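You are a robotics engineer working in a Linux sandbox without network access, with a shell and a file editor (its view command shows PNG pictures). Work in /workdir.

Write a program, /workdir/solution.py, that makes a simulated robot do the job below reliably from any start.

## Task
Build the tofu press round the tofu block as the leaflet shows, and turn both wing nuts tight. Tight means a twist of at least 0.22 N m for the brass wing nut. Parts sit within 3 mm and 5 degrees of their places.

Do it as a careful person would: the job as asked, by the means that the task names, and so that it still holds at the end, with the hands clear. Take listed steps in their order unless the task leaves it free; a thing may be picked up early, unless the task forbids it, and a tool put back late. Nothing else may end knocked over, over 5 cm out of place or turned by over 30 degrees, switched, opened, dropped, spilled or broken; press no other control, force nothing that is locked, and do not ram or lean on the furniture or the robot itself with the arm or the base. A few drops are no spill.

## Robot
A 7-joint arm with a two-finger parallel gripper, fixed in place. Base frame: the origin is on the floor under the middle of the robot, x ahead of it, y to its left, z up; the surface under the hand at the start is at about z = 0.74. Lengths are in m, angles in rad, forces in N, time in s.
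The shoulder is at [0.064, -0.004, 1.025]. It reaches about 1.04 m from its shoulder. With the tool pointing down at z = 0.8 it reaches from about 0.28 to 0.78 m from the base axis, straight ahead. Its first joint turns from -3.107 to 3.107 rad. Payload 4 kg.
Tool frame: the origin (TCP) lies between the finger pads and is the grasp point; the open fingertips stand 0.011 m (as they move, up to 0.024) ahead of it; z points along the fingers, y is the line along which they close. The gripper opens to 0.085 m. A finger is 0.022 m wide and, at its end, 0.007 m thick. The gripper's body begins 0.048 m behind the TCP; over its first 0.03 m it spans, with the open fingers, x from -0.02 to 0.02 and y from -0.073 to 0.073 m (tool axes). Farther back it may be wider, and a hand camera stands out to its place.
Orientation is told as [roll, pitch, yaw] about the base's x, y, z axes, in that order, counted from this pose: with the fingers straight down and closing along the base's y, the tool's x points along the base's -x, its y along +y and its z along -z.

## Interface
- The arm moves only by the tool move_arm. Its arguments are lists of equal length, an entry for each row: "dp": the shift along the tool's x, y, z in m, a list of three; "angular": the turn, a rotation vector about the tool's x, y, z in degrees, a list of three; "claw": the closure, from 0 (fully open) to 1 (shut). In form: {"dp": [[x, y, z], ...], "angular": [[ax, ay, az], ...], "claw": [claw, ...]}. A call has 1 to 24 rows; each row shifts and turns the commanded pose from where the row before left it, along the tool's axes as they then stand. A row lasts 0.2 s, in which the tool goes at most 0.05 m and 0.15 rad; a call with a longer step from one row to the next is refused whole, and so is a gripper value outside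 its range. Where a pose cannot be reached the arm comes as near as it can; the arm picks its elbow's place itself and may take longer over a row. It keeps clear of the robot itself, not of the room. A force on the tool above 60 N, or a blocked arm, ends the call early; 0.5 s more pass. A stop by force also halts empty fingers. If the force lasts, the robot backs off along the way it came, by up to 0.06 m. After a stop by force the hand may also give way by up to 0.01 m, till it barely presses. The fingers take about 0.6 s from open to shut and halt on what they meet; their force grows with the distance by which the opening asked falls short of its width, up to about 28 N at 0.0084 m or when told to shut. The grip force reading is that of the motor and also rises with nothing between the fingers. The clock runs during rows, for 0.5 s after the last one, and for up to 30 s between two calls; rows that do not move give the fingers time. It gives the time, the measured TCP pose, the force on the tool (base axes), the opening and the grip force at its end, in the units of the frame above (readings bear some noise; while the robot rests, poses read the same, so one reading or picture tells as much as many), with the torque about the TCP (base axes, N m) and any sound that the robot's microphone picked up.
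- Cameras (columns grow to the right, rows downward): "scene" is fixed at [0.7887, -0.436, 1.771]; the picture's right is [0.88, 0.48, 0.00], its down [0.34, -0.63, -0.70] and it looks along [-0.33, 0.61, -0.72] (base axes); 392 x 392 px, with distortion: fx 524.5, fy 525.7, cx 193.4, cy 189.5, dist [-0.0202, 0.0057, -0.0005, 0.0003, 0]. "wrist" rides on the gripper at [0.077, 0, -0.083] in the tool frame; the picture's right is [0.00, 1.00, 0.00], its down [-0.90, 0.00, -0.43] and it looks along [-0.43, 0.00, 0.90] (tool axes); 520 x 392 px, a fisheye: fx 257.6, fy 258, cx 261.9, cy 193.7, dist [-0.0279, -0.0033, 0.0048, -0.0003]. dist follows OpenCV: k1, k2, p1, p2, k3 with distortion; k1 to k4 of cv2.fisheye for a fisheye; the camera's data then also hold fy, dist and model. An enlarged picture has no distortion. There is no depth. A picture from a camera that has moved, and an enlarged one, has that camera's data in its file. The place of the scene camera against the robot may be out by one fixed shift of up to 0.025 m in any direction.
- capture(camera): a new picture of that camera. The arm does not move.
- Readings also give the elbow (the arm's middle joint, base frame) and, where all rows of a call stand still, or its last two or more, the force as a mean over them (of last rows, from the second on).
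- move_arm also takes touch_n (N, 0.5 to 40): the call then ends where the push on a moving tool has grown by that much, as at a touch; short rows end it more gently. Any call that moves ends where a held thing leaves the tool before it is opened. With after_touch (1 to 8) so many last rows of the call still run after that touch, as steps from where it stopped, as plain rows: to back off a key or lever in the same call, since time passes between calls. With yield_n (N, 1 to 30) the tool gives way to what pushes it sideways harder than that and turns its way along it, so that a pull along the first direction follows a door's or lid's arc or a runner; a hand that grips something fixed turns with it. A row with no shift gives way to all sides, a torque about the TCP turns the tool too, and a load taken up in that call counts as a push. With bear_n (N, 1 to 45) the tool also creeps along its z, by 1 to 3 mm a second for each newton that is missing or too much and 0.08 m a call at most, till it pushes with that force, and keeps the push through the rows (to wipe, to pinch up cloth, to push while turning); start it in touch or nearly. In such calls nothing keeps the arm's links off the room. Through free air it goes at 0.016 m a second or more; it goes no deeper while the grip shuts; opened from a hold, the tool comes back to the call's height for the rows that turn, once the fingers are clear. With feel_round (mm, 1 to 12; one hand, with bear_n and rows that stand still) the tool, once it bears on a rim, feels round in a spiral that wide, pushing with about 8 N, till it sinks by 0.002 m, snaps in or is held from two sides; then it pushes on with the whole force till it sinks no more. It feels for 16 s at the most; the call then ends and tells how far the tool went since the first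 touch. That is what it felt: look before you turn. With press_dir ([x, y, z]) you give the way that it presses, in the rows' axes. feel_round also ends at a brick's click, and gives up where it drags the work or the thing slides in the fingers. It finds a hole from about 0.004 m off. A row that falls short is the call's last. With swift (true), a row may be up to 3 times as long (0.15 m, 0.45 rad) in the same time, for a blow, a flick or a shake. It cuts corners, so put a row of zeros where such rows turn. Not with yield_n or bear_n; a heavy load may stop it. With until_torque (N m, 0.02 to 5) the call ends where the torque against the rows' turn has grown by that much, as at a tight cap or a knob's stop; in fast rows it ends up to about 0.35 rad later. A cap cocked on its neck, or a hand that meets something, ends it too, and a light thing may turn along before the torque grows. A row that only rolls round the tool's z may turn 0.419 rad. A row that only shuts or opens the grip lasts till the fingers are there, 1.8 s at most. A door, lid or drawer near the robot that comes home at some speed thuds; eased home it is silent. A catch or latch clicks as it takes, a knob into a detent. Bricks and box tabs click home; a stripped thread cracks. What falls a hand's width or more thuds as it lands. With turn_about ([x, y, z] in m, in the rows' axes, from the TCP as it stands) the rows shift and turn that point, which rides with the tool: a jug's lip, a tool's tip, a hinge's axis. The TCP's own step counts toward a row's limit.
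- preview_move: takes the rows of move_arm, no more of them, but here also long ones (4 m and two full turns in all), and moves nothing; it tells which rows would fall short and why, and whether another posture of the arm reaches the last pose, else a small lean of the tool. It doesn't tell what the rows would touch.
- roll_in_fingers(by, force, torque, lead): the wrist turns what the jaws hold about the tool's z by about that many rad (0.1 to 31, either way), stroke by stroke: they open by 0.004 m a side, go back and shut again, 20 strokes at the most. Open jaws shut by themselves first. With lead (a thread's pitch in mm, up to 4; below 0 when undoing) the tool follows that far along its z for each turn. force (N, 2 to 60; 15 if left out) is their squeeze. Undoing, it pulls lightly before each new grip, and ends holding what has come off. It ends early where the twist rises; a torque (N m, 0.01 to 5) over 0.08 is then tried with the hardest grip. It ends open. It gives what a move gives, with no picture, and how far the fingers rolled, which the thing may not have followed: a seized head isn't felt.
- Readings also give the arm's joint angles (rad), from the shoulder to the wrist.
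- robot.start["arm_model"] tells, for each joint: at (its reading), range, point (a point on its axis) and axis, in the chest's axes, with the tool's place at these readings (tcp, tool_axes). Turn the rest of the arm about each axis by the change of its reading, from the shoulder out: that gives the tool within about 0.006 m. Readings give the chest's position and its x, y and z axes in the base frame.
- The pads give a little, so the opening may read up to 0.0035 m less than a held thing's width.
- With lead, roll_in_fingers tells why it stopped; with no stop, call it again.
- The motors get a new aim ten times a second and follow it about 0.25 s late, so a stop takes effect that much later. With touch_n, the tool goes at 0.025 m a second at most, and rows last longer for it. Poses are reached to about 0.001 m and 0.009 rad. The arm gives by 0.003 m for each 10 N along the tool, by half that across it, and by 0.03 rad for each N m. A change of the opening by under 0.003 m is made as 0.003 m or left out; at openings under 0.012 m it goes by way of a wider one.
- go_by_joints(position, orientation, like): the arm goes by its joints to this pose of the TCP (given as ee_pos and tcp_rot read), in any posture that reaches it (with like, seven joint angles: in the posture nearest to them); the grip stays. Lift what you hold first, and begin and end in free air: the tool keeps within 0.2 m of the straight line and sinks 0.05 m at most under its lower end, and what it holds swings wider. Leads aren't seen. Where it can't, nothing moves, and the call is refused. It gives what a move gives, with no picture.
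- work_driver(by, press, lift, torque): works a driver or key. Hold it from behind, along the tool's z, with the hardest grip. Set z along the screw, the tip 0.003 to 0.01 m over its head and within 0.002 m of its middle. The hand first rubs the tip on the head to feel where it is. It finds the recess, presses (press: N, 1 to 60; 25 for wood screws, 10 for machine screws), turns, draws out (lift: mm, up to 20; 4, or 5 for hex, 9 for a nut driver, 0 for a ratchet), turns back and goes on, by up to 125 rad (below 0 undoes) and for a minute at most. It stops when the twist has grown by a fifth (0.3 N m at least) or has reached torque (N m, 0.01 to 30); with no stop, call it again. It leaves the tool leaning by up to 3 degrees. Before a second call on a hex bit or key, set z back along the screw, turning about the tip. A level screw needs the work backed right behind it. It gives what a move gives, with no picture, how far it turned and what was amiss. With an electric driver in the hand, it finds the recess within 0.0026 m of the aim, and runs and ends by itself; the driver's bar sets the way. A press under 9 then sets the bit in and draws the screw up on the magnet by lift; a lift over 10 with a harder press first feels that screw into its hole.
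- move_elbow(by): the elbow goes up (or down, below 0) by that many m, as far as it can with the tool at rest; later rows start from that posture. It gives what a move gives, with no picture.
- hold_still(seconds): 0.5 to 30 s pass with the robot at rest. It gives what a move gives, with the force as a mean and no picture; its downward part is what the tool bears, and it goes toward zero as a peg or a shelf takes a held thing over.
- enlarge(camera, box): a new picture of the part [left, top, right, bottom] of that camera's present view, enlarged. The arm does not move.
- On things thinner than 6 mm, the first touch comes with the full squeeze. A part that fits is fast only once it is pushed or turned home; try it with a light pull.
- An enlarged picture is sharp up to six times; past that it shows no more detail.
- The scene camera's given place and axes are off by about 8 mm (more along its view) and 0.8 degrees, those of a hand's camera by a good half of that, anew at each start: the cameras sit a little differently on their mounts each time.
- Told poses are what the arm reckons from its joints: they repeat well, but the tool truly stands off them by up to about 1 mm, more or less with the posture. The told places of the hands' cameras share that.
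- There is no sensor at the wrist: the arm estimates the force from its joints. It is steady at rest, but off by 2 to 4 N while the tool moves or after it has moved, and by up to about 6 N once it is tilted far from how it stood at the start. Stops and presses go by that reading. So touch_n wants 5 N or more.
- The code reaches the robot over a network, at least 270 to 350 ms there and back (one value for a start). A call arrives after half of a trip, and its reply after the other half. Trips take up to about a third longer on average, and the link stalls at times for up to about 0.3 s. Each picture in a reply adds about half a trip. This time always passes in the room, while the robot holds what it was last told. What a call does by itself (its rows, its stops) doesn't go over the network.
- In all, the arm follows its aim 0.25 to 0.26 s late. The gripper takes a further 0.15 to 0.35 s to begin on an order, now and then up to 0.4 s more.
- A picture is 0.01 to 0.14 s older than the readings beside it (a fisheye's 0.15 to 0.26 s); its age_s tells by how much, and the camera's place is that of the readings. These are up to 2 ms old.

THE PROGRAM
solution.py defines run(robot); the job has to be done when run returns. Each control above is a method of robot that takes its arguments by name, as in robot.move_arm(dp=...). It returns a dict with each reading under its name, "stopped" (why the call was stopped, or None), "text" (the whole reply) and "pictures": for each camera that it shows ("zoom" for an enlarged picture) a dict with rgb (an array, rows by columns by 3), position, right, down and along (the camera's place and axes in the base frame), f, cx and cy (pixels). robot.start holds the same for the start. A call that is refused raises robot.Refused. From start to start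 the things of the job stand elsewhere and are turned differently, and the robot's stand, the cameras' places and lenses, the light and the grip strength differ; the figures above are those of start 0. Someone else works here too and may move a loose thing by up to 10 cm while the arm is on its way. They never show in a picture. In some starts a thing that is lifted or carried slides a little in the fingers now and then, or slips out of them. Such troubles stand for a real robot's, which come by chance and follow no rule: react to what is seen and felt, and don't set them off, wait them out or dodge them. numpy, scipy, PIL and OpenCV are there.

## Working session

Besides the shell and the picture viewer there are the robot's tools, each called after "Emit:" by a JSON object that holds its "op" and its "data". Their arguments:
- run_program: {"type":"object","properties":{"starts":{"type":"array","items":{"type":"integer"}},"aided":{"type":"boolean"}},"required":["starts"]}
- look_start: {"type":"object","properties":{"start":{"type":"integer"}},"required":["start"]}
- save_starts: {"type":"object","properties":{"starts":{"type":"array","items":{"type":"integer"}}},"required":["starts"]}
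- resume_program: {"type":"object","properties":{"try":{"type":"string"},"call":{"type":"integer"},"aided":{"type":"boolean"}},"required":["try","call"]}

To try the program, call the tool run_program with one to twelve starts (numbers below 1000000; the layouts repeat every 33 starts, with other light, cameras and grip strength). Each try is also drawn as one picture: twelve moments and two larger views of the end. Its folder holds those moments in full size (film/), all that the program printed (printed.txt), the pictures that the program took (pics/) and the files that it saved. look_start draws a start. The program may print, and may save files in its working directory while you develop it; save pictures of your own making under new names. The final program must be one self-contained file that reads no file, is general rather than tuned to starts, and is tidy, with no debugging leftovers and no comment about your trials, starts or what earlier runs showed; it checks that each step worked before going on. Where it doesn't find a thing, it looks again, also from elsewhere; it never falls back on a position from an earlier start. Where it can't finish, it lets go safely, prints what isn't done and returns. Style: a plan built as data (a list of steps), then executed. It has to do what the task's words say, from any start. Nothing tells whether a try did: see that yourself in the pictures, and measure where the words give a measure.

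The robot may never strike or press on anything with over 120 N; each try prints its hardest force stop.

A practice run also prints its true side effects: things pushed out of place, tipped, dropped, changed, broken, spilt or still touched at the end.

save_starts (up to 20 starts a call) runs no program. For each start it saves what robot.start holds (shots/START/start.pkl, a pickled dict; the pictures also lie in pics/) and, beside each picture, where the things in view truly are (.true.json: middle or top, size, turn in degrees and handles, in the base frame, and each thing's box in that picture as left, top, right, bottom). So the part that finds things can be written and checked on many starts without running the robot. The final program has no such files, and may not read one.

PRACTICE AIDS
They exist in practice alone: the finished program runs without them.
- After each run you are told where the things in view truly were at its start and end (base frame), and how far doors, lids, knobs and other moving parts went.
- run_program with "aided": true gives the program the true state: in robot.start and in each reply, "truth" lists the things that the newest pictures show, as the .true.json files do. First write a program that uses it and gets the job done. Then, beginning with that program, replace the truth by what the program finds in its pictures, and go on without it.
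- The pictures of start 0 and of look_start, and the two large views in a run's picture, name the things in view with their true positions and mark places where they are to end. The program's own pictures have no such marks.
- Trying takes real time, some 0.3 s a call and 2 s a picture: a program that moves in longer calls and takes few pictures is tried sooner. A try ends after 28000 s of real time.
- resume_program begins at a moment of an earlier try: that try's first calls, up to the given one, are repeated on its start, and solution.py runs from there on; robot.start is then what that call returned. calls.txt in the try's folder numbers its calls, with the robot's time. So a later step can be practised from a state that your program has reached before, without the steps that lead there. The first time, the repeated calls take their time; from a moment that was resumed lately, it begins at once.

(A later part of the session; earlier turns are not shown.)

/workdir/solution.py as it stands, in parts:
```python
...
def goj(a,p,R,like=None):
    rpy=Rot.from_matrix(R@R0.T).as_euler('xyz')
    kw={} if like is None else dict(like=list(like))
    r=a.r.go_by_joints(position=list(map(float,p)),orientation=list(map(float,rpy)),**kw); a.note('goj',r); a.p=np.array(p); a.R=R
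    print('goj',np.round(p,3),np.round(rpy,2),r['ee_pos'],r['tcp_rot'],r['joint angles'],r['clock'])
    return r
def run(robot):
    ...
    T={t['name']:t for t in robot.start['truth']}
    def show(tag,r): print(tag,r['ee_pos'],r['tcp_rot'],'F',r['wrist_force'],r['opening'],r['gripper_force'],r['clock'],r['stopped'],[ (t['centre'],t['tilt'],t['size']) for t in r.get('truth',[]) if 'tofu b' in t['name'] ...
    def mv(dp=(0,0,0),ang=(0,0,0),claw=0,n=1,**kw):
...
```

View /workdir/out/a.png

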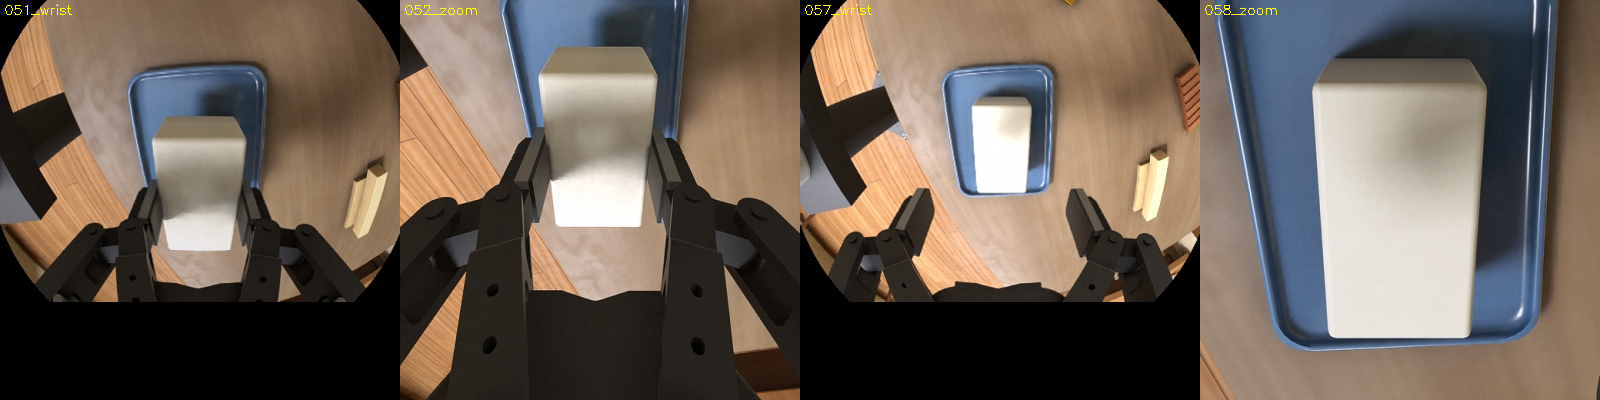

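```bash
cd /workdir; python3 - <<'E'
import pickle,json,numpy as np
sh={'steel press bed':'bed','slatted drain board':'dr','firm tofu block':'tofu','long side board':'L','short end board':'S','press lid':'lid','dark cross bar':'bar','brass wing nut':'nut'}
for s in range(33):
    d=pickle.load(open(f'shots/{s}/start.pkl','rb')); m=d['arm_model']
    T=json.load(open(f'shots/{s}/pics/000_scene.true.json'))['things']
    R=np.array(m['tool_axes']).T; w=d['pictures']['wrist']
    c=np.array(d['chest position'])+m['point'][0]
    out=[]
    for t in T:
        if t['name'] not in sh: continue
        v=np.array(t['centre'][:2])-c[:2]; r=np.linalg.norm(v); az=np.degrees(np.arctan2(v[1],v[0]))
        if r>0.68 or r<0.27 or t['name']=='steel press bed': out.append(f"{sh[t['name']]}:{r:.2f}/{abs((t['yaw']-az+90)%180-90):.0f}")
    azs=[np.degrees(np.arctan2(t['centre'][1],t['centre'][0]-0.06)) for t in T if t['name'] in sh]
    print(s,np.round(c,3),T[0]['foot_top_z'][0],np.round(R.T@(w['position']-d['ee_pos']),4),round(np.degrees(np.arcsin((R.T@w['along'])[0])),1),round(w['f']),'az %d %d'%(min(azs),max(azs)),' '.join(out))
E
```

```text
0 [0.06  0.    0.896] 0.74 [ 0.0765 -0.0001 -0.083 ] -25.4 258 az 11 95 bed:0.47/43 dr:0.68/86 L:0.72/53 L:0.77/55 S:0.69/51
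1 [0.06  0.    0.896] 0.74 [ 0.0764  0.0004 -0.0828] -25.5 258 az 9 92 bed:0.57/62 bar:0.72/14
2 [0.06  0.    0.896] 0.74 [ 0.0766 -0.0002 -0.083 ] -25.4 258 az -44 61 bed:0.37/80
3 [ 0.06  -0.     0.896] 0.74 [ 0.0764  0.0001 -0.0829] -25.4 258 az -16 49 bed:0.45/32 lid:0.68/72
4 [0.06  0.    0.896] 0.74 [ 0.0766 -0.0004 -0.0829] -25.5 258 az -21 58 bed:0.43/58 dr:0.27/12 tofu:0.26/78 nut:0.70/10 nut:0.27/33
5 [0.06  0.    0.896] 0.74 [ 0.0766  0.0003 -0.0831] -25.5 258 az 13 86 bed:0.66/2 bar:0.77/67
6 [0.06  0.    0.896] 0.74 [ 0.0772 -0.0006 -0.083 ] -25.4 258 az -44 51 bed:0.42/85 bar:0.69/6
7 [0.06  0.    0.896] 0.74 [ 0.0769  0.0003 -0.0833] -25.4 258 az -21 54 bed:0.54/63 dr:0.70/64 L:0.75/64 L:0.79/65 S:0.70/62 bar:0.71/72 nut:0.68/70
8 [0.06  0.    0.896] 0.74 [ 0.0769 -0.0002 -0.0832] -25.5 258 az 19 87 bed:0.51/17 bar:0.69/72
9 [0.06  0.    0.896] 0.74 [ 0.0763  0.0003 -0.0823] -25.5 258 az -47 57 bed:0.40/25 L:0.70/44 L:0.73/47
10 [0.06  0.    0.897] 0.74 [ 0.0771  0.0003 -0.0828] -25.6 258 az -47 60 bed:0.41/78 dr:0.22/89
11 [0.06  0.    0.896] 0.74 [ 0.0771  0.0002 -0.0829] -25.4 258 az 9 90 bed:0.53/14 L:0.68/66 lid:0.83/10
12 [0.06  0.    0.896] 0.74 [ 0.0768 -0.0002 -0.083 ] -25.4 258 az -39 60 bed:0.51/41
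13 [ 0.06  -0.     0.896] 0.74 [ 0.0769  0.0001 -0.083 ] -25.5 258 az -22 56 bed:0.55/62 L:0.69/69 L:0.74/70
14 [0.06  0.    0.897] 0.74 [ 0.077   0.0001 -0.0827] -25.4 258 az -45 55 bed:0.36/12 nut:0.71/21
15 [0.06  0.    0.896] 0.74 [ 0.077  -0.0003 -0.0828] -25.5 258 az 6 85 bed:0.41/57 L:0.72/65 L:0.77/67 bar:0.72/37
16 [0.06  0.    0.896] 0.74 [ 0.0774 -0.0003 -0.0828] -25.5 258 az -32 44 bed:0.49/38 L:0.72/69 bar:0.73/59
17 [ 0.06  -0.     0.896] 0.74 [ 0.0769 -0.     -0.0828] -25.4 258 az -38 52 bed:0.48/7
18 [ 0.06  -0.     0.896] 0.74 [ 0.0771 -0.0001 -0.083 ] -25.6 258 az -37 47 bed:0.40/86 L:0.70/66
19 [ 0.06  -0.     0.896] 0.74 [ 0.0769 -0.0003 -0.0832] -25.5 258 az 26 83 bed:0.50/24 dr:0.72/75 bar:0.69/79 nut:0.74/13
20 [0.06  0.    0.896] 0.74 [ 0.0772  0.     -0.0829] -25.5 258 az -19 56 bed:0.47/44 dr:0.69/78
21 [0.06  0.    0.896] 0.74 [ 0.0765  0.0001 -0.0831] -25.5 258 az 15 86 bed:0.57/78 dr:0.70/78 L:0.71/33 L:0.73/37 nut:0.69/51
22 [ 0.06  -0.     0.896] 0.74 [ 0.0763 -0.0001 -0.0829] -25.5 258 az 15 87 bed:0.51/77 lid:0.76/85
23 [0.06  0.    0.896] 0.74 [ 0.0767 -0.0002 -0.0827] -25.5 258 az -17 48 bed:0.44/75
24 [ 0.06  -0.     0.896] 0.74 [ 0.0764  0.0002 -0.083 ] -25.5 258 az -27 56 bed:0.55/17 L:0.73/76 L:0.78/77 S:0.68/75
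25 [0.06  0.    0.896] 0.74 [ 0.0773 -0.0002 -0.083 ] -25.6 258 az -21 57 bed:0.54/70
26 [0.06  0.    0.896] 0.74 [ 0.0774  0.     -0.0829] -25.4 258 az -15 71 bed:0.54/79
27 [ 0.06  -0.     0.896] 0.74 [ 0.0768  0.     -0.0831] -25.6 258 az -37 52 bed:0.48/27 dr:0.70/83
28 [0.06  0.    0.896] 0.74 [ 0.0768  0.0003 -0.0832] -25.5 258 az -18 52 bed:0.58/24 bar:0.70/11
29 [0.06  0.    0.896] 0.74 [ 0.0768 -0.0002 -0.0832] -25.5 258 az -50 44 bed:0.53/46 nut:0.69/38
30 [ 0.06  -0.     0.896] 0.74 [ 0.077   0.0002 -0.0829] -25.5 258 az -42 42 bed:0.54/60
31 [0.06  0.    0.896] 0.74 [ 0.077   0.0002 -0.083 ] -25.4 258 az -13 50 bed:0.61/21 L:0.69/44
32 [ 0.06  -0.     0.896] 0.74 [ 0.0768 -0.0001 -0.083 ] -25.5 258 az 13 91 bed:0.44/66 L:0.72/63 bar:0.75/81 nut:0.70/71
```

```bash
mkdir -p /workdir/src; cd /workdir; cat > src/a_geom.py <<'E'
"""Builds the tofu press as its leaflet shows and turns both wing nuts tight.

Parts are found by colour, then measured by fitting the edges of their shapes to the hand
camera's pictures. The job is the list PLAN at the end of this file; each step is checked.
"""
import itertools
from dataclasses import dataclass

import cv2
import numpy as np
from scipy import ndimage
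from scipy.spatial.transform import Rotation

MM = 1e-3
DEG = np.pi / 180
TABLE_Z = 0.74


# ---------------------------------------------------------------- poses

def pose(shift=(0, 0, 0), turn=(0, 0, 0)):
    """A 4x4 pose from a shift and a rotation vector."""
    T = np.eye(4)
    T[:3, :3] = Rotation.from_rotvec(turn).as_matrix()
    T[:3, 3] = shift
    return T


def shift(x=0.0, y=0.0, z=0.0):
    return pose((x, y, z))


def turn(x=0.0, y=0.0, z=0.0):
    return pose(turn=(x, y, z))


def inv(T):
    out = np.eye(4)
    out[:3, :3] = T[:3, :3].T
    out[:3, 3] = -T[:3, :3].T @ T[:3, 3]
    return out


def apply(T, points):
    return np.asarray(points, float) @ T[:3, :3].T + T[:3, 3]


def twist(T):
    """Shift and rotation vector of a pose, as six numbers."""
    return np.r_[T[:3, 3], Rotation.from_matrix(T[:3, :3]).as_rotvec()]


def norm(v):
    return np.linalg.norm(v, axis=-1)


def unit(v):
    return v / (norm(v)[..., None] + 1e-12)


def wrap(angle):
    return (angle + np.pi) % (2 * np.pi) - np.pi


def heading(T):
    return np.arctan2(T[1, 0], T[0, 0])


def on_table(x, y, yaw):
    return pose((x, y, TABLE_Z), (0, 0, yaw))


def lifted(T, height):
    return shift(z=height) @ T


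DOWN = turn(y=np.pi)
HALF_TURN = turn(z=np.pi)


# ---------------------------------------------------------------- shapes

class Prism:
    """A convex outline drawn out along one axis; a round one shows no edges along its side."""

    def __init__(self, outline, low, high, axis=2, smooth=False):
        outline = np.array(outline, float) * MM
        across = np.eye(3)[[k for k in range(3) if k != axis]]
        along = np.eye(3)[axis]
        ring = outline @ across
        following = np.roll(ring, -1, axis=0)
        sides = unit(np.cross(following - ring, along))
        sides *= np.sign(((ring - ring.mean(0)) * sides).sum(1))[:, None]
        low, high = along * low * MM, along * high * MM
        self.normals = np.vstack([sides, along, -along])
        self.offsets = np.r_[(sides * ring).sum(1), high @ along, -low @ along]
        self.corners = np.vstack([ring + low, ring + high])
        self.edges = []
        for i in range(len(ring)):
            self.edges += [(ring[i] + high, following[i] + high, sides[i], along, False),
                           (ring[i] + low, following[i] + low, sides[i], -along, False),
                           (ring[i] + low, ring[i] + high, sides[i], sides[i - 1], smooth)]

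    def distance(self, points):
        """A lower bound of the distance from the surface, below zero inside."""
        return (points @ self.normals.T - self.offsets).max(-1)

    def hides(self, eye, points):
        room = self.offsets - self.normals @ eye
        rate = (points - eye) @ self.normals.T
        reach = room / np.where(abs(rate) < 1e-12, 1e-12, rate)
        enter = np.where(rate < 0, reach, 0).max(1)
        leave = np.where(rate >= 0, reach, 1).min(1)
        return np.maximum(enter, 0) < np.minimum(leave, 1)


def box(x0, x1, y0, y1, z0, z1):
    return Prism([(x0, y0), (x1, y0), (x1, y1), (x0, y1)], z0, z1)


def circle(x, y, radius, count=32):
    angles = np.arange(count) * 2 * np.pi / count
    return np.c_[x + radius * np.cos(angles), y + radius * np.sin(angles)]


def rod(x, radius, z0, z1):
    return Prism(circle(x, 0, radius), z0, z1, smooth=True)


class Shape:
    """A union of prisms, given in mm, with points sampled along its outer edges.

    The origin is in the middle of the underside. `holes` are (x, radius, z) of the rims of
    bores, and `bevel` is the radius by which the edges are rounded off.
    """

    def __init__(self, prisms, holes=(), spacing=3.0, bevel=0.5):
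        self.prisms, self.spacing, self.bevel = prisms, spacing * MM, bevel * MM
        corners = np.vstack([p.corners for p in prisms])
        self.low, self.high = corners.min(0), corners.max(0)
        self.middle, self.size = (self.low + self.high) / 2, self.high - self.low
        self.corners = np.array(list(itertools.product(*zip(self.low, self.high))))
        rows = self._samples([edge for p in prisms for edge in p.edges])
        points, first, second = rows[:, :3], rows[:, 6:9], rows[:, 9:12]
        outer = np.ones(len(rows), bool)
        for probe in (first - second, second - first, first + second):
            outer &= self.distance(points + 0.1 * MM * unit(probe)) > 0
        rims = []
        for x, radius, z in holes:
            ring = np.c_[circle(x, 0, radius, 16), np.full(16, z)] * MM
            face = np.array([0, 0, np.sign(z * MM - self.high[2] / 4)])
            rims += [(a, b, face, unit(ring.mean(0) - (a + b) / 2), False)
                     for a, b in zip(ring, np.roll(ring, -1, axis=0))]
        rows = np.vstack([rows[outer]] + ([self._samples(rims)] if rims else []))
        self.points, self.tangents, self.first, self.second = np.split(rows[:, :12], 4, axis=1)
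        self.smooth, self.lengths = rows[:, 12] > 0, rows[:, 13]

    def _samples(self, edges):
        rows = []
        for a, b, first, second, smooth in edges:
            length = norm(b - a)
            count = max(1, round(length / self.spacing))
            for t in (np.arange(count) + 0.5) / count:
                rows.append(np.r_[a + t * (b - a), (b - a) / length, first, second, smooth, length / count])
        return np.array(rows)

    def distance(self, points):
        return np.min([p.distance(points) for p in self.prisms], axis=0)

    def hides(self, eye, points):
        return np.any([p.hides(eye, points) for p in self.prisms], axis=0)


def mirrored(make):
    return [make(-1), make(1)]


def notched_board(half, notch, solid, prongs):
    """A board with two notches 13 mm wide; `solid` and `prongs` are spans of height."""
    return Shape([box(-half, half, -6, 6, *solid), box(6.5 - notch, notch - 6.5, -6, 6, *prongs)]
                 + mirrored(lambda s: box(s * (notch + 6.5), s * half, -6, 6, *prongs)))


BED_TOP, GROOVE_FLOOR, RECESS_FLOOR, SHOULDER, STUD_TOP, STUD_X = 20, 12, 17, 104, 131, 88
WING = [(8.5, 2), (16.5, 6), (23, 16), (21, 24), (14.5, 23), (8.5, 12)]

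BED = Shape(
    [box(-105, 105, -62, 62, 0, GROOVE_FLOOR), box(-46.5, 46.5, -26.5, 26.5, GROOVE_FLOOR, RECESS_FLOOR)]
    + mirrored(lambda s: box(-105, 105, s * 42.5, s * 62, GROOVE_FLOOR, BED_TOP))
    + mirrored(lambda s: box(s * 72.5, s * 105, -42.5, 42.5, GROOVE_FLOOR, BED_TOP))
    + mirrored(lambda s: box(s * 46.5, s * 72.5, -29.5, 29.5, GROOVE_FLOOR, BED_TOP))
    + mirrored(lambda s: box(-46.5, 46.5, s * 26.5, s * 29.5, GROOVE_FLOOR, BED_TOP))
    + mirrored(lambda s: rod(s * STUD_X, 8, BED_TOP, SHOULDER))
    + mirrored(lambda s: rod(s * STUD_X, 3.9, SHOULDER, STUD_TOP - 0.8)), bevel=0.3)
DRAIN = Shape([box(-46, 46, -26, 26, 0, 11)]
              + [box(x - 5, x + 5, -26, 26, 11, 14) for x in np.linspace(-41, 41, 7)])
TOFU = Shape([box(-44, 44, -26, 26, 0, 40)], bevel=2.0)
LONG = notched_board(72, 54, (0, 38), (38, 68))
SHORT = notched_board(54, 36, (30, 60), (0, 30))
LID = Shape([box(-46.5, 46.5, -28.5, 28.5, 0, 8), box(-61, 61, -11, 11, 8, 30)])
BAR = Shape([box(-104, 104, -14, 14, 0, 14)], holes=[(s * STUD_X, 4.5, z) for s in (-1, 1) for z in (0, 14)])
NUT = Shape([rod(0, 9, 0, 12)] + mirrored(lambda s: Prism([(s * x, z) for x, z in WING], -2.5, 2.5, axis=1)),
            holes=[(0, 4, 0), (0, 4, 12)], spacing=1.5)
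DISH = Shape([box(-75, 75, -55, 55, 0, 11)])
RACK = Shape([box(-65, 65, -94, 94, 0, 6)]
             + [box(-65, 65, y + s * 6.5, y + s * 13, 6, 18) for y in (-75, -25, 25, 75) for s in (-1, 1)])


def fingertip(opening):
    """How far the fingertips stand ahead of the TCP."""
    return np.sqrt(0.0571 ** 2 - (opening / 2 - 0.005) ** 2) * 0.94 - 0.0294


def hand_prisms(opening):
    """The fingers, their links and the gripper's body in the tool frame."""
    y, z = opening / 2 / MM, fingertip(opening) / MM
    pad = [(y - 0.3, z + 0.5), (y + 8.5, z + 0.5), (y + 15, z - 10), (y + 15, z - 42), (y - 0.3, z - 42)]
    link = [(y + 1, z - 38), (y + 31, z - 43), (y + 36, z - 52), (70, -62), (66, -90), (6, -90)]
    return ([box(-24, 24, -40, 40, -110, -46)]
            + mirrored(lambda s: Prism([(s * a, b) for a, b in pad], -12, 12, axis=0))
            + mirrored(lambda s: Prism([(s * a, b) for a, b in link], -21, 21, axis=0)))


@dataclass(eq=False)
class Thing:
    """Something with a known shape; while it is held, its pose is in the tool frame."""
    name: str
    shape: Shape
    pose: np.ndarray = None
    held: bool = False
    placed: bool = False
E
cat > src/b_vision.py <<'E'


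# ---------------------------------------------------------------- pictures and edge fitting

class Camera:
    """The hand camera: its lens, where it is said to sit, and the error found in that."""

    def __init__(self, picture, tool):
        self.lens = picture
        self.mount = inv(tool) @ told_pose(picture)
        self.error = np.eye(4)

    def at(self, tool):
        return tool @ self.mount @ self.error


def told_pose(picture):
    T = np.eye(4)
    axes = np.array([picture["right"], picture["down"], picture["along"]], float).T
    T[:3, :3] = Rotation.from_matrix(axes).as_matrix()
    T[:3, 3] = picture["position"]
    return T


def to_pixels(lens, points):
    """Pixels of points given in the camera's frame."""
    x, y, z = np.moveaxis(points, -1, 0)
    if lens.get("model") == "fisheye":
        radius = np.hypot(x, y) + 1e-12
        angle = np.minimum(np.arctan2(radius, z), 1.5)
        scale = angle * np.polyval(np.r_[lens["dist"][::-1], 1], angle ** 2) / radius
    else:
        scale = 1 / np.maximum(z, 1e-4)
    return np.stack([lens["f"] * x * scale + lens["cx"], lens.get("fy", lens["f"]) * y * scale + lens["cy"]], -1)


def in_picture(lens, pixels, margin):
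    height, width = lens["rgb"].shape[:2]
    inside = ((pixels >= margin) & (pixels <= np.array([width, height]) - 1 - margin)).all(-1)
    if lens.get("model") == "fisheye":
        inside &= norm(pixels - [lens["cx"], lens["cy"]]) < 0.5 * width - margin
    return inside


class View:
    """One picture of the hand camera, with the pose and the opening of the hand."""

    def __init__(self, picture, camera, opening):
        self.lens, self.camera = picture, camera
        self.tool = told_pose(picture) @ inv(camera.mount)
        self.hand = hand_prisms(opening)
        self.rgb = cv2.GaussianBlur(picture["rgb"].astype(np.float32), (0, 0), 0.6)
        self.tone = 40 * np.log(self.rgb + 40)

    @property
    def eye(self):
        return self.camera.at(self.tool)

    def world(self, thing):
        return self.tool @ thing.pose if thing.held else thing.pose

    def pixels(self, points):
        return to_pixels(self.lens, apply(inv(self.eye), points))

    def sample(self, image, pixels):
        flat = pixels.reshape(len(pixels), -1, 2).astype(np.float32)
        values = cv2.remap(image, flat[..., 0], flat[..., 1], cv2.INTER_LINEAR, borderMode=cv2.BORDER_REPLICATE)
        return values.reshape(pixels.shape[:-1] + image.shape[2:])

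    def sees(self, points, things=(), margin=4):
        """Which points are in the picture and hidden neither by the hand nor by the things."""
        eye = self.eye[:3, 3]
        seen = in_picture(self.lens, self.pixels(points), margin)
        solids = [(self.tool, prism) for prism in self.hand]
        solids += [(self.world(t), t.shape) for t in things if t.pose is not None]
        for T, solid in solids:
            back = inv(T)
            seen[seen] = ~solid.hides(apply(back, eye), apply(back, points[seen]))
        return seen


class Edges:
    """The visible edge points of a thing in a view, and the contrast across each of them."""
    STEP = 0.5

    def __init__(self, view, thing, things, reach):
        shape, T, eye = thing.shape, view.world(thing), view.eye
        sight = unit(apply(inv(T), eye[:3, 3]) - shape.points)
        a, b = (shape.first * sight).sum(1), (shape.second * sight).sum(1)
        outline = a * b < 0
        corner = unit(shape.first + shape.second)
        grazing = unit(np.cross(shape.tangents, sight))
        grazing *= np.sign((grazing * corner).sum(1))[:, None]
        bevel = np.where(shape.smooth, 0, shape.bevel)[:, None]
        local = shape.points + bevel * (np.where(outline[:, None], grazing, corner) - np.sqrt(2) * corner)
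        keep = np.where(shape.smooth, outline, np.maximum(a, b) > 0.02)
        keep &= abs((shape.tangents * sight).sum(1)) < 0.97
        keep[keep] = view.sees(apply(T, shape.points[keep] + 0.15 * MM * corner[keep]), things)
        self.view, self.thing, self.count = view, thing, int(keep.sum())
        if not self.count:
            return
        local, self.outline, self.lengths = local[keep], outline[keep], shape.lengths[keep]
        points = apply(T, local)
        self.at = view.pixels(points)
        slope = np.stack([(view.pixels(points + 1e-5 * axis) - self.at) / 1e-5 for axis in np.eye(3)], -1)
        along = unit(np.einsum("nij,nj->ni", slope, shape.tangents[keep] @ T[:3, :3].T))
        self.across = np.c_[-along[:, 1], along[:, 0]]
        push = np.einsum("ni,nij->nj", self.across, slope)
        self.scale = norm(push)
        own, seen = push @ T[:3, :3], push @ eye[:3, :3]
        self.by_thing = np.c_[own, np.cross(local - shape.middle, own)]
        self.by_camera = -np.c_[seen, np.cross(apply(inv(eye), points), seen)]
        span = int(np.clip(reach * np.median(self.scale), 3, 70) / self.STEP)
        self.offsets = np.arange(-span, span + 1) * self.STEP
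        steps = np.arange(-span - 2, span + 3) * self.STEP
        width = np.clip(self.lengths * self.scale / 2, 1, 5)[:, None, None, None]
        grid = (self.at[:, None, None] + steps[None, :, None, None] * self.across[:, None, None]
                + np.linspace(-1, 1, 5)[None, None, :, None] * width * along[:, None, None])
        profile = view.sample(view.tone, grid).mean(2)
        self.contrast = norm(profile[:, 4:] - profile[:, :-4])

    def peaks(self, reach):
        """For each point the offset in pixels of the likeliest edge nearby, and its contrast."""
        c = self.contrast
        near = np.exp(-0.5 * (self.offsets[1:-1] / np.maximum(reach * self.scale, 1.5)[:, None] / 0.6) ** 2)
        crest = (c[:, 1:-1] >= c[:, :-2]) & (c[:, 1:-1] > c[:, 2:])
        rows, best = np.arange(len(c)), np.argmax(crest * np.sqrt(c[:, 1:-1]) * near, axis=1) + 1
        left, top, right = c[rows, best - 1], c[rows, best], c[rows, best + 1]
        fine = np.clip(0.5 * (left - right) / np.minimum(left - 2 * top + right, -1e-6), -0.5, 0.5)
        return self.offsets[best] + fine * self.STEP, top * crest[rows, best - 1]

    def support(self, moves):
        """How much contrast lies under the edges after each of these small moves of the thing."""
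        strength = self.contrast / (self.contrast + 6)
        strength = (strength - strength.mean(1, keepdims=True)) * self.lengths[:, None]
        index = np.rint((moves @ self.by_thing.T - self.offsets[0]) / self.STEP).astype(int)
        return strength[np.arange(self.count), np.clip(index, 0, len(self.offsets) - 1)].sum(1)


def nudge(thing, move):
    """Moves a thing by a small twist about its middle, in its own axes."""
    middle = pose(thing.shape.middle)
    thing.pose = thing.pose @ middle @ pose(move[:3], move[3:]) @ inv(middle)


def visible_edges(views, thing, things, reach):
    edges = [Edges(view, thing, things, reach) for view in views]
    return [e for e in edges if e.count]


def sweep(views, thing, things, directions):
    """Tries a grid of moves along the given twists (each at full range) and takes the best."""
    directions = np.array(directions, float)
    reach = norm(directions[:, :3]).max() + norm(directions[:, 3:]).max() * norm(thing.shape.size) / 3
    edges = visible_edges(views, thing, things, 1.3 * reach)
    if not edges:
        return
    steps = np.linspace(-1, 1, 17)
    moves = np.array(list(itertools.product(steps, repeat=len(directions)))) @ directions
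    for e in edges:
        blur = reach / 16 * np.median(e.scale) / e.STEP
        e.contrast = ndimage.maximum_filter1d(e.contrast, 2 * int(blur / 2) + 1, axis=1)
    nudge(thing, moves[np.argmax(sum(e.support(moves) for e in edges))])


def fit(views, free, things, camera_sigma=None, reaches=(2, 1.2, 0.8, 0.6, 0.5)):
    """Refines poses so that the things' edges lie on those in the pictures.

    `free` maps each thing to how far it may be off, as six sigmas in its own axes. With
    `camera_sigma` the camera's error is refined too. Returns, for each thing, the share of its
    visible outline that was found and the length of that outline.
    """
    sigmas = np.concatenate(list(free.values()) + ([camera_sigma] if camera_sigma is not None else []))
    moved = np.zeros(len(sigmas))
    for reach in np.array(reaches) * MM:
        rows, misses, weights, noises, found = [], [], [], [], {}
        for k, thing in enumerate(free):
            hit = total = 0.0
            for e in visible_edges(views, thing, things, 1.5 * reach):
                miss, contrast = e.peaks(reach)
                noise = np.hypot(0.3, 0.12 * MM * e.scale)
                row = np.zeros((e.count, len(sigmas)))
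                row[:, 6 * k:6 * k + 6] = e.by_thing
                if camera_sigma is not None:
                    row[:, -6:] = e.by_camera
                trust = contrast ** 2 / (contrast ** 2 + 16) * np.where(e.outline, 1, 0.5)
                rows.append(row)
                misses.append(miss)
                weights.append(trust * e.lengths / (15 * MM) / noise ** 2)
                noises.append(np.maximum(1.5 * noise, 0.3 * reach * e.scale))
                hit += e.lengths[e.outline & (contrast > 2) & (abs(miss) < 3 * noise)].sum()
                total += e.lengths[e.outline].sum()
            found[thing] = (hit / max(total, 1e-9), total)
        if not rows:
            break
        rows, misses, weights, noises = map(np.concatenate, (rows, misses, weights, noises))
        step = np.zeros(len(sigmas))
        for _ in range(8):
            w = weights / (1 + ((misses - rows @ step) / noises) ** 2) ** 2
            step = np.linalg.solve(rows.T @ (rows * w[:, None]) + np.diag(sigmas ** -2.0),
                                   rows.T @ (w * misses) - moved / sigmas ** 2)
        moved += step
        for k, thing in enumerate(free):
            nudge(thing, step[6 * k:6 * k + 6])
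        if camera_sigma is not None:
            views[0].camera.error = views[0].camera.error @ pose(step[-6:-3], step[-3:])
    return found


def sigmas(x, y, z, roll, pitch, yaw):
    """Six uncertainties, given in mm and degrees."""
    return np.r_[np.array([x, y, z]) * MM, np.array([roll, pitch, yaw]) * DEG]


def in_own_axes(thing, sigma):
    """Uncertainties given in level axes, sorted into those of a thing that may lie on its side."""
    up = int(np.argmax(abs(thing.pose[2, :3])))
    order = np.roll(np.arange(3), up - 2)
    return np.r_[sigma[:3][order], sigma[3:][order]]


def level_moves(thing, distance, angle):
    """Twists in a thing's own axes that slide and turn it on the table."""
    x, y, z = thing.pose[:3, :3]
    zero = np.zeros(3)
    return [np.r_[x * distance, zero], np.r_[y * distance, zero], np.r_[zero, z * angle]]
E
cat > dev/dbg.py <<'E'
import sys,pickle,glob,json,numpy as np,cv2
def load(parts=('a_geom','b_vision')):
    g={}
    import types
    m=types.ModuleType('sol'); sys.modules['sol']=m
    exec(compile(''.join(open(f'/workdir/src/{p}.py').read() for p in parts),'sol','exec'),m.__dict__)
    return m
def overlay(S,view,things,show=None,k=2,hand=False):
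    im=cv2.resize(view.lens['rgb'][:,:,::-1],None,fx=k,fy=k,interpolation=cv2.INTER_CUBIC)
    for t in (show or things):
        if t.pose is None: continue
        e=S.Edges(view,t,things,0.001)
        if not e.count: continue
        miss,c=e.peaks(0.0006); noise=np.hypot(0.3,0.12e-3*e.scale)
        for p,m,cc,n in zip(e.at,miss,c,noise):
            q=(p+0.5)*k-0.5
            cv2.circle(im,(int(q[0]*16),int(q[1]*16)),16,(0,255,0) if cc>2 and abs(m)<3*n else (0,0,255),-1,cv2.LINE_AA,4)
    if hand:
        for pr in view.hand:
            for a,b,*_ in pr.edges:
                P=view.pixels(S.apply(view.tool,np.linspace(a,b,12)))*k
                cv2.polylines(im,[np.clip(P,-5000,5000).astype(np.int32)],False,(255,255,0),1)
    return im
def sheet(ims,cols,path,sz=None):
    if sz: ims=[cv2.resize(i,None,fx=sz/max(i.shape[:2]),fy=sz/max(i.shape[:2]),interpolation=cv2.INTER_AREA) for i in ims]
    h=max(i.shape[0] for i in ims); w=max(i.shape[1] for i in ims)
    ims=[np.pad(i,((0,h-i.shape[0]),(0,w-i.shape[1]),(0,0))) for i in ims]
    while len(ims)%cols: ims.append(np.zeros_like(ims[0]))
    cv2.imwrite(path,np.vstack([np.hstack(ims[i:i+cols]) for i in range(0,len(ims),cols)]))
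E
cat > dev/t1.py <<'E'
import sys; sys.path.insert(0,'dev')
from dbg import *
S=load(); globals().update({k:v for k,v in S.__dict__.items() if not k.startswith('__')})
import time
L=pickle.load(open('runs/006_start2/log.pkl','rb')); st=pickle.load(open('shots/2/start.pkl','rb'))
tool=np.eye(4); tool[:3,:3]=np.array(st['arm_model']['tool_axes']).T; tool[:3,:3]=Rotation.from_matrix(tool[:3,:3]).as_matrix(); tool[:3,3]=st['ee_pos']
cam=Camera(st['pictures']['wrist'],tool); print(np.round(cam.mount,4))
cam.error=pose(np.array([-2.9,-2.2,6.4])*MM,np.array([-2.9,10.7,-7.2])*MM)
Z=[(t,View(r['pictures']['zoom'],cam,0.085)) for t,r in L if 'zoom' in r.get('pictures',{})]
bed=Thing('bed',BED,on_table(.417,.099,116*DEG)); rk=on_table(.5495,.399,-124*DEG)
bs=[Thing('b',s,rk@shift(y=y*MM,z=6*MM)) for s,y in ((LONG,75),(LONG,25),(SHORT,-25),(SHORT,-75))]
rack=Thing('rack',RACK,rk)
lid=Thing('lid',LID,on_table(.357,-.296,-29*DEG)); dr=Thing('dr',DRAIN,on_table(.601,.104,-107*DEG)); tofu=Thing('tofu',TOFU,lifted(on_table(.411,-.133,-120*DEG),.005))
things=[bed,*bs,rack,lid,dr,tofu]; V=[v for t,v in Z if t!='nut']
t0=time.time()
for it in range(3):
    for t in things: sweep(V,t,things,level_moves(t,4*MM,2*DEG))
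    q=fit(V,{t:sigmas(10,10,.5,.1,.1,5) for t in things if t is not rack},things,sigmas(5,5,5,.5,.5,.5))
    print(np.round(twist(cam.error)*1000,2),time.time()-t0)
for t in things: print(t.name,np.round(twist(t.pose)*[1e3,1e3,1e3,57.3,57.3,57.3],2),np.round(q.get(t,0),2))
pickle.dump((cam.error,[t.pose for t in things]),open('out/t1.pkl','wb'))
sheet([overlay(S,Z[i][1],things) for i in (5,7,11,15,18,20)],3,'out/a.png',640)
for i in range(4,13):
    b=Thing('bed',BED,bed.pose.copy()); q=fit([Z[i][1]],{b:sigmas(10,10,.5,.1,.1,5)},[b]); print(i,np.round(twist(inv(bed.pose)@b.pose)*[1e3,1e3,1e3,57.3,57.3,57.3],2),np.round(q[b],2))
E
python3 dev/t1.py
```

```text
[[ 5.000e-04 -9.031e-01 -4.294e-01  7.660e-02]
 [ 1.000e+00  5.000e-04  3.000e-04 -2.000e-04]
 [-1.000e-04 -4.294e-01  9.031e-01 -8.300e-02]
 [ 0.000e+00  0.000e+00  0.000e+00  1.000e+00]]
[-1.95 -2.96  8.05 -4.43  8.13  2.73] 2.8400580883026123
[-1.76 -3.    8.06 -4.47  7.63  3.21] 5.681686162948608
[-1.74 -2.93  8.1  -4.2   7.6   3.16] 8.384039878845215
bed [4.1717e+02 9.9310e+01 7.4128e+02 1.2000e-01 2.0000e-02 1.1594e+02] [0.68 6.88]
b [ 6.1122e+02  3.5727e+02  7.4529e+02 -1.0000e-02  1.1000e-01 -1.2408e+02] [0.95 1.4 ]
b [ 5.6981e+02  3.8523e+02  7.4534e+02 -9.0000e-02  3.2000e-01 -1.2401e+02] [0.94 1.41]
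b [ 5.2849e+02  4.1323e+02  7.4587e+02  1.0000e-02 -1.3000e-01 -1.2418e+02] [0.91 0.74]
b [ 4.8734e+02  4.4120e+02  7.4578e+02  5.0000e-02 -0.0000e+00 -1.2416e+02] [0.96 0.84]
rack [ 549.    400.    740.     -0.     -0.   -124.26] 0
lid [ 3.5720e+02 -2.9566e+02  7.4094e+02  1.2000e-01  4.0000e-02 -2.8820e+01] [0.85 1.52]
dr [ 6.0171e+02  1.0437e+02  7.3835e+02 -2.7000e-01 -1.7000e-01 -1.0746e+02] [0.7  2.13]
tofu [ 4.1255e+02 -1.3317e+02  7.4375e+02 -1.0000e-02  0.0000e+00 -1.1999e+02] [0.71 0.51]
4 [ 0.11 -0.01  0.41  0.05  0.01  0.03] [0.72 1.31]
5 [ 0.21 -0.03 -0.45 -0.02  0.02  0.02] [0.68 0.51]
6 [ 0.58 -0.09  0.31  0.03  0.02 -0.05] [0.74 0.52]
7 [ 0.36  0.03 -0.32 -0.15 -0.02 -0.11] [0.66 1.49]
8 [ 0.28 -0.23 -0.03  0.    0.01 -0.02] [0.47 0.35]
9 [ 0.02  0.33  0.15 -0.03 -0.01  0.14] [0.59 0.35]
10 [ 0.82  0.08 -0.05  0.02 -0.01 -0.04] [0.74 0.47]
11 [ 0.17  0.28  0.63 -0.03 -0.02 -0.13] [0.79 1.44]
12 [-0.05  0.02  0.52 -0.03  0.02 -0.08] [0.88 0.43]
```

View /workdir/out/a.png

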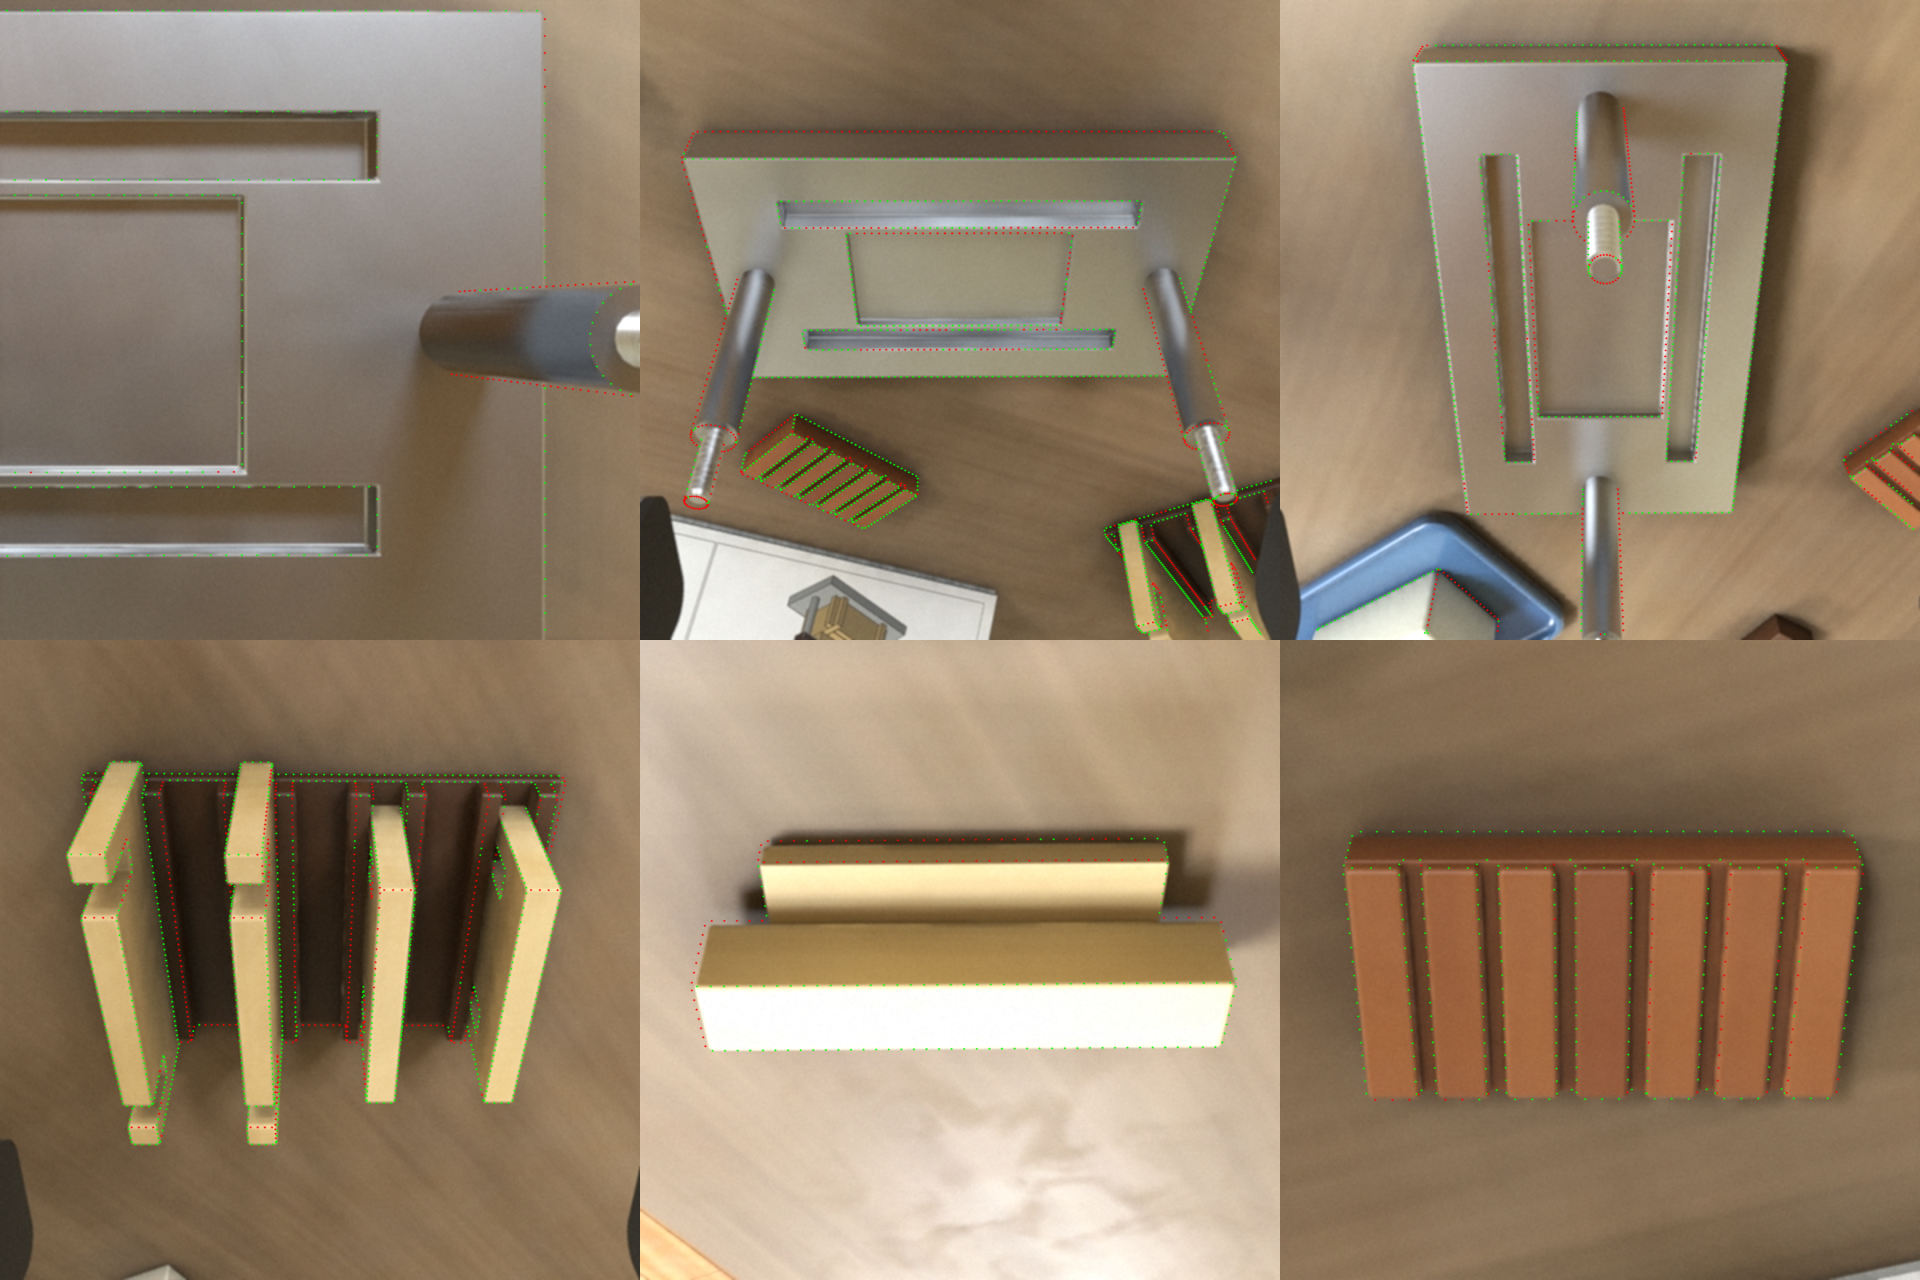

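```bash
cd /workdir; cat > src/d_arm.py <<'E'


# ---------------------------------------------------------------- the arm

class Trouble(Exception):
    """Something did not go as it should; the step may be tried again."""


class Kinematics:
    """The arm with its elbow up, as two links and a ball wrist."""

    def __init__(self, start):
        model = start["arm_model"]
        points, axes = np.array(model["point"]), np.array(model["axis"])
        self.limits = np.array(model["range"])
        self.shoulder = np.array(start["chest position"]) + [*points[0, :2], points[1, 2]]
        self.upper = abs((points[3] - points[1]) @ axes[2])
        self.fore = abs((points[5] - points[3]) @ axes[4])
        self.hand = abs((np.array(model["tcp"]) - points[5]) @ axes[6])
        self.near, self.far = self.span(self.limits[3, 1] - 0.06), self.span(0.3)

    def span(self, elbow):
        return np.sqrt(self.upper ** 2 + self.fore ** 2 + 2 * self.upper * self.fore * np.cos(elbow))

    def wrist(self, tool):
        return tool[:3, 3] - self.hand * tool[:3, 2] - self.shoulder

    def joints(self, tool):
        """The joint angles for a tool pose, or None if it is out of reach."""
        wrist = self.wrist(tool)
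        span = norm(wrist)
        if not self.near - 1e-6 <= span <= self.far + 1e-6:
            return None
        elbow = np.arccos((span ** 2 - self.upper ** 2 - self.fore ** 2) / (2 * self.upper * self.fore))
        swing = np.arctan2(wrist[1], wrist[0])
        lean = np.arccos(wrist[2] / span) - np.arcsin(self.fore * np.sin(elbow) / span)
        R = (inv(turn(z=swing) @ turn(y=lean + elbow)) @ tool @ HALF_TURN)[:3, :3]
        q = np.array([swing, lean, 0, elbow, -np.arctan2(R[1, 2], R[0, 2]), np.arccos(np.clip(R[2, 2], -1, 1)),
                      -np.arctan2(R[2, 1], -R[2, 0])])
        free = (q > self.limits[:, 0] + 0.05) & (q < self.limits[:, 1] - 0.05)
        return q if free.all() and abs(q[4]) < 1.9 and abs(q[6]) < self.limits[6, 1] - 0.15 else None

    def tool(self, q):
        elbow = pose(self.shoulder) @ turn(z=q[0]) @ turn(y=q[1]) @ shift(z=self.upper) @ turn(y=q[3])
        return (elbow @ shift(z=self.fore) @ turn(z=-q[4]) @ turn(y=q[5]) @ turn(z=np.pi - q[6])
                @ shift(z=self.hand))

    def within_reach(self, tool, radius=np.inf):
        """The pose, moved level towards or away from the shoulder as far as the arm needs."""
        wrist = self.wrist(tool)
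        out = norm(wrist[:2])
        least, most = (np.sqrt(max(span ** 2 - wrist[2] ** 2, 0.02)) for span in (self.near, self.far))
        wanted = np.clip(min(out, radius), least, most)
        return shift(*(wrist[:2] / out * (wanted - out))) @ tool


def between(a, b, count):
    """Poses on the straight way from a to b, without a itself."""
    move = twist(inv(a) @ b)
    return [a @ pose(move[:3] * t, move[3:] * t) for t in np.arange(1, count + 1) / count]


def row_count(a, b, step, angle):
    move = twist(inv(a) @ b)
    return max(1, int(np.ceil(max(norm(move[:3]) / step, norm(move[3:]) / angle))))


class Arm:
    """Moves and readings. The robot rounds rows to 1 mm and half a degree, so they are sent so."""
    GRAIN = np.r_[np.full(3, MM), np.full(3, 0.5 * DEG)]
    WIDEST = 0.0853

    def __init__(self, robot):
        self.robot, self.kin, self.claw = robot, Kinematics(robot.start), 0.0
        self.read(robot.start)

    def read(self, reply):
        self.tool = pose(reply["ee_pos"], Rotation.from_euler("xyz", reply["tcp_rot"]).as_rotvec()) @ DOWN
        self.opening, self.angles = reply["opening"], np.array(reply["joint angles"])
        self.force = np.array(reply.get("mean force", reply["wrist_force"]))
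        self.torque = np.array(reply["wrist_torque"])
        self.stopped, self.text = reply["stopped"], reply["text"]

    def send(self, rows, **options):
        """Runs rows given as twists; False if they were stopped early."""
        rows = np.rint(np.array(rows) / self.GRAIN) * self.GRAIN
        for part in np.array_split(rows, -(-len(rows) // 24)):
            self.read(self.robot.move_arm(dp=np.round(part[:, :3], 6).tolist(),
                                          angular=np.round(part[:, 3:] / DEG, 3).tolist(),
                                          claw=[self.claw] * len(part), **options))
            if self.stopped:
                return False
        return True

    def rows_through(self, poses, step, angle):
        rows, last, aimed = [], self.tool, self.tool
        for goal in poses:
            for T in between(last, goal, row_count(last, goal, step, angle)):
                rows.append(np.rint(twist(inv(aimed) @ T) / self.GRAIN) * self.GRAIN)
                aimed = aimed @ pose(rows[-1][:3], rows[-1][3:])
            last = goal
        return rows

    def follow(self, poses, step=0.03, angle=7 * DEG, **options):
        return self.send(self.rows_through(poses, step, angle), **options)

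    def rest(self, seconds=0.5):
        self.read(self.robot.hold_still(seconds=seconds))

    def grip(self, opening):
        self.claw = float(np.clip(1 - opening / self.WIDEST, 0, 1))
        self.send([np.zeros(6)])

    def take_posture(self, goal):
        """Goes to a pose in free air by the joints, ending with the elbow up."""
        try:
            self.read(self.robot.go_by_joints(
                position=goal[:3, 3].tolist(), like=self.kin.joints(goal).tolist(),
                orientation=Rotation.from_matrix((goal @ DOWN)[:3, :3]).as_euler("xyz").tolist()))
        except self.robot.Refused:
            return False
        return True

    def settle(self, goal, tolerance=0.15 * MM, yaw_tolerance=0.08 * DEG, rise=12, tries=6):
        """Brings an upright tool to a pose more finely than the rows' rounding.

        It rises while leaning a little and comes down straight, which shifts it by a fraction
        of a millimetre; two leans and their undoing turn it by a fraction of a degree.
        """
        for _ in range(tries):
            miss = twist(inv(self.tool) @ goal)
            if norm(miss[:2]) < tolerance and abs(miss[5]) < yaw_tolerance and abs(miss[2]) < MM:
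                return True
            whole = np.rint(miss / self.GRAIN) * self.GRAIN
            rest = miss - whole
            up, lean = np.r_[0, 0, -rise * MM, 0, 0, 0], np.r_[0, 0, 0, rest[1], -rest[0], 0] / (rise * MM)
            rows = [up, whole + lean, up, -lean]
            if abs(rest[5]) > yaw_tolerance / 2:
                first, second = np.r_[0, 0, 0, 4 * DEG, 0, 0], np.r_[0, 0, 0, 0, rest[5] / (4 * DEG), 0]
                rows += [first, second, -first, -second]
            if not self.send(rows + [0 * up] * 2 + [-up] + [-up / 3] * 3 + [0 * up]):
                raise Trouble("the arm was stopped while lining up")
        return False
E
cat > dev/harness.py <<'E'

import pickle as _pk, time as _time, traceback as _tb
class _Spy:
    def __init__(s,r): s._r=r; s.start=r.start; s.Refused=r.Refused; s.log=[('start',{},r.start)]; s.truth=r.start.get('truth')
    def __getattr__(s,n):
        f=getattr(s._r,n)
        def g(**k):
            r=f(**k); s.log.append((n,k,r))
            if r.get('truth'): s.truth=r['truth']
            return r
        return g
_F=open('note.txt','w')
def note(*a):
    print(*[np.round(x,2).tolist() if isinstance(x,(np.ndarray,float,np.floating)) else x for x in a],file=_F,flush=True)
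def tw(T): return twist(T)*[1e3,1e3,1e3,1/DEG,1/DEG,1/DEG]
def run(robot):
    spy=_Spy(robot)
    try: main(spy)
    except Exception: note(_tb.format_exc()); print(_tb.format_exc()[-600:])
    finally: _pk.dump(spy.log,open('log.pkl','wb'))
E
cat > dev/x1.py <<'E'

def zoom_box(camera,tool,points):
    px=to_pixels(camera.lens,apply(inv(camera.at(tool)),points)); lo,hi=px.min(0),px.max(0)
    half=min(max((hi-lo).max()/2+6,44),195); c=np.clip((lo+hi)/2,half,np.array([520,392])-half)
    return [int(v) for v in np.r_[c-half,c+half]]
def main(robot):
    arm=Arm(robot); cam=Camera(robot.start['pictures']['wrist'],arm.tool); kin=arm.kin
    note(kin.shoulder*1000,kin.upper*1000,kin.fore*1000,kin.hand*1000)
    T={}
    for t in robot.truth: T.setdefault(t['name'],[]).append(t)
    def go(goal):
        q0,q1=kin.joints(arm.tool),kin.joints(goal)
        if q0 is None: arm.take_posture(goal); return
        n=int(np.ceil(max(abs(q1-q0).max()/0.1,norm(goal[:3,3]-arm.tool[:3,3])/0.03)))
        arm.follow([lifted(kin.tool(q0+(q1-q0)*t),0.03*np.sin(np.pi*t)) for t in np.arange(1,n+1)/n],step=0.045)
        note('go',q1,arm.angles,tw(inv(arm.tool)@goal),arm.stopped)
    def view(c,pts,d,yaw,tilt,first=False):
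        R=turn(z=yaw)@turn(y=tilt)@DOWN; e=R@cam.mount
        R[:3,3]=c-d*e[:3,2]-e[:3,3]
        if kin.joints(R) is None or R[2,3]<0.87: note('skip'); return
        if first: note(arm.take_posture(R),kin.joints(R),arm.angles)
        else: go(R)
        robot.enlarge(camera='wrist',box=zoom_box(cam,arm.tool,pts))
    first=True
    for name,ds in (('steel press bed',(0.3,0.4)),('press lid',(0.26,)),('slatted drain board',(0.26,)),('dark cross bar',(0.3,)),('brass wing nut',(0.24,)),('long side board',(0.3,)),('firm tofu block',(0.28,))):
        t=T[name][0]; c=np.array(t['centre']); y=t['yaw']*DEG
        pts=c+apply(turn(z=y),np.array(list(itertools.product((-.5,.5),repeat=3)))*t['size'])*1.15
        az=np.arctan2(c[1],c[0]-0.06)
        for d in ds:
            for rel,tilt in ((-2.6,0),(-1.3,0.3),(0,0.2),(1.3,-0.1),(2.6,0.3)):
                view(c,pts,d,az+np.pi+rel,tilt,first); first=False
    goal=arm.tool.copy(); goal[:3,:3]=(turn(z=-2.)@DOWN)[:3,:3]; goal[:3,3]=[0.5,0.1,0.95]; go(goal)
    rng=np.random.default_rng(0)
    for i in range(6):
        g=goal@pose(rng.uniform(-3,3,3)*MM,[0,0,rng.uniform(-2,2)*DEG]); out=[]
        for k in range(5):
            n=len(robot.log); arm.settle(g,tries=1)
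            if n==len(robot.log): break
            out.append(np.round(tw(inv(arm.tool)@g)[[0,1,5]],2).tolist())
        note('settle',out)
E
cat > dev/build.sh <<'E'
#!/bin/bash
# usage: build.sh experiment.py  -> solution.py with harness
cd /workdir; cat src/*.py dev/harness.py "$@" > solution.py; python3 -m py_compile solution.py
E
chmod +x dev/build.sh; dev/build.sh dev/x1.py
```

```text
(no output)
```

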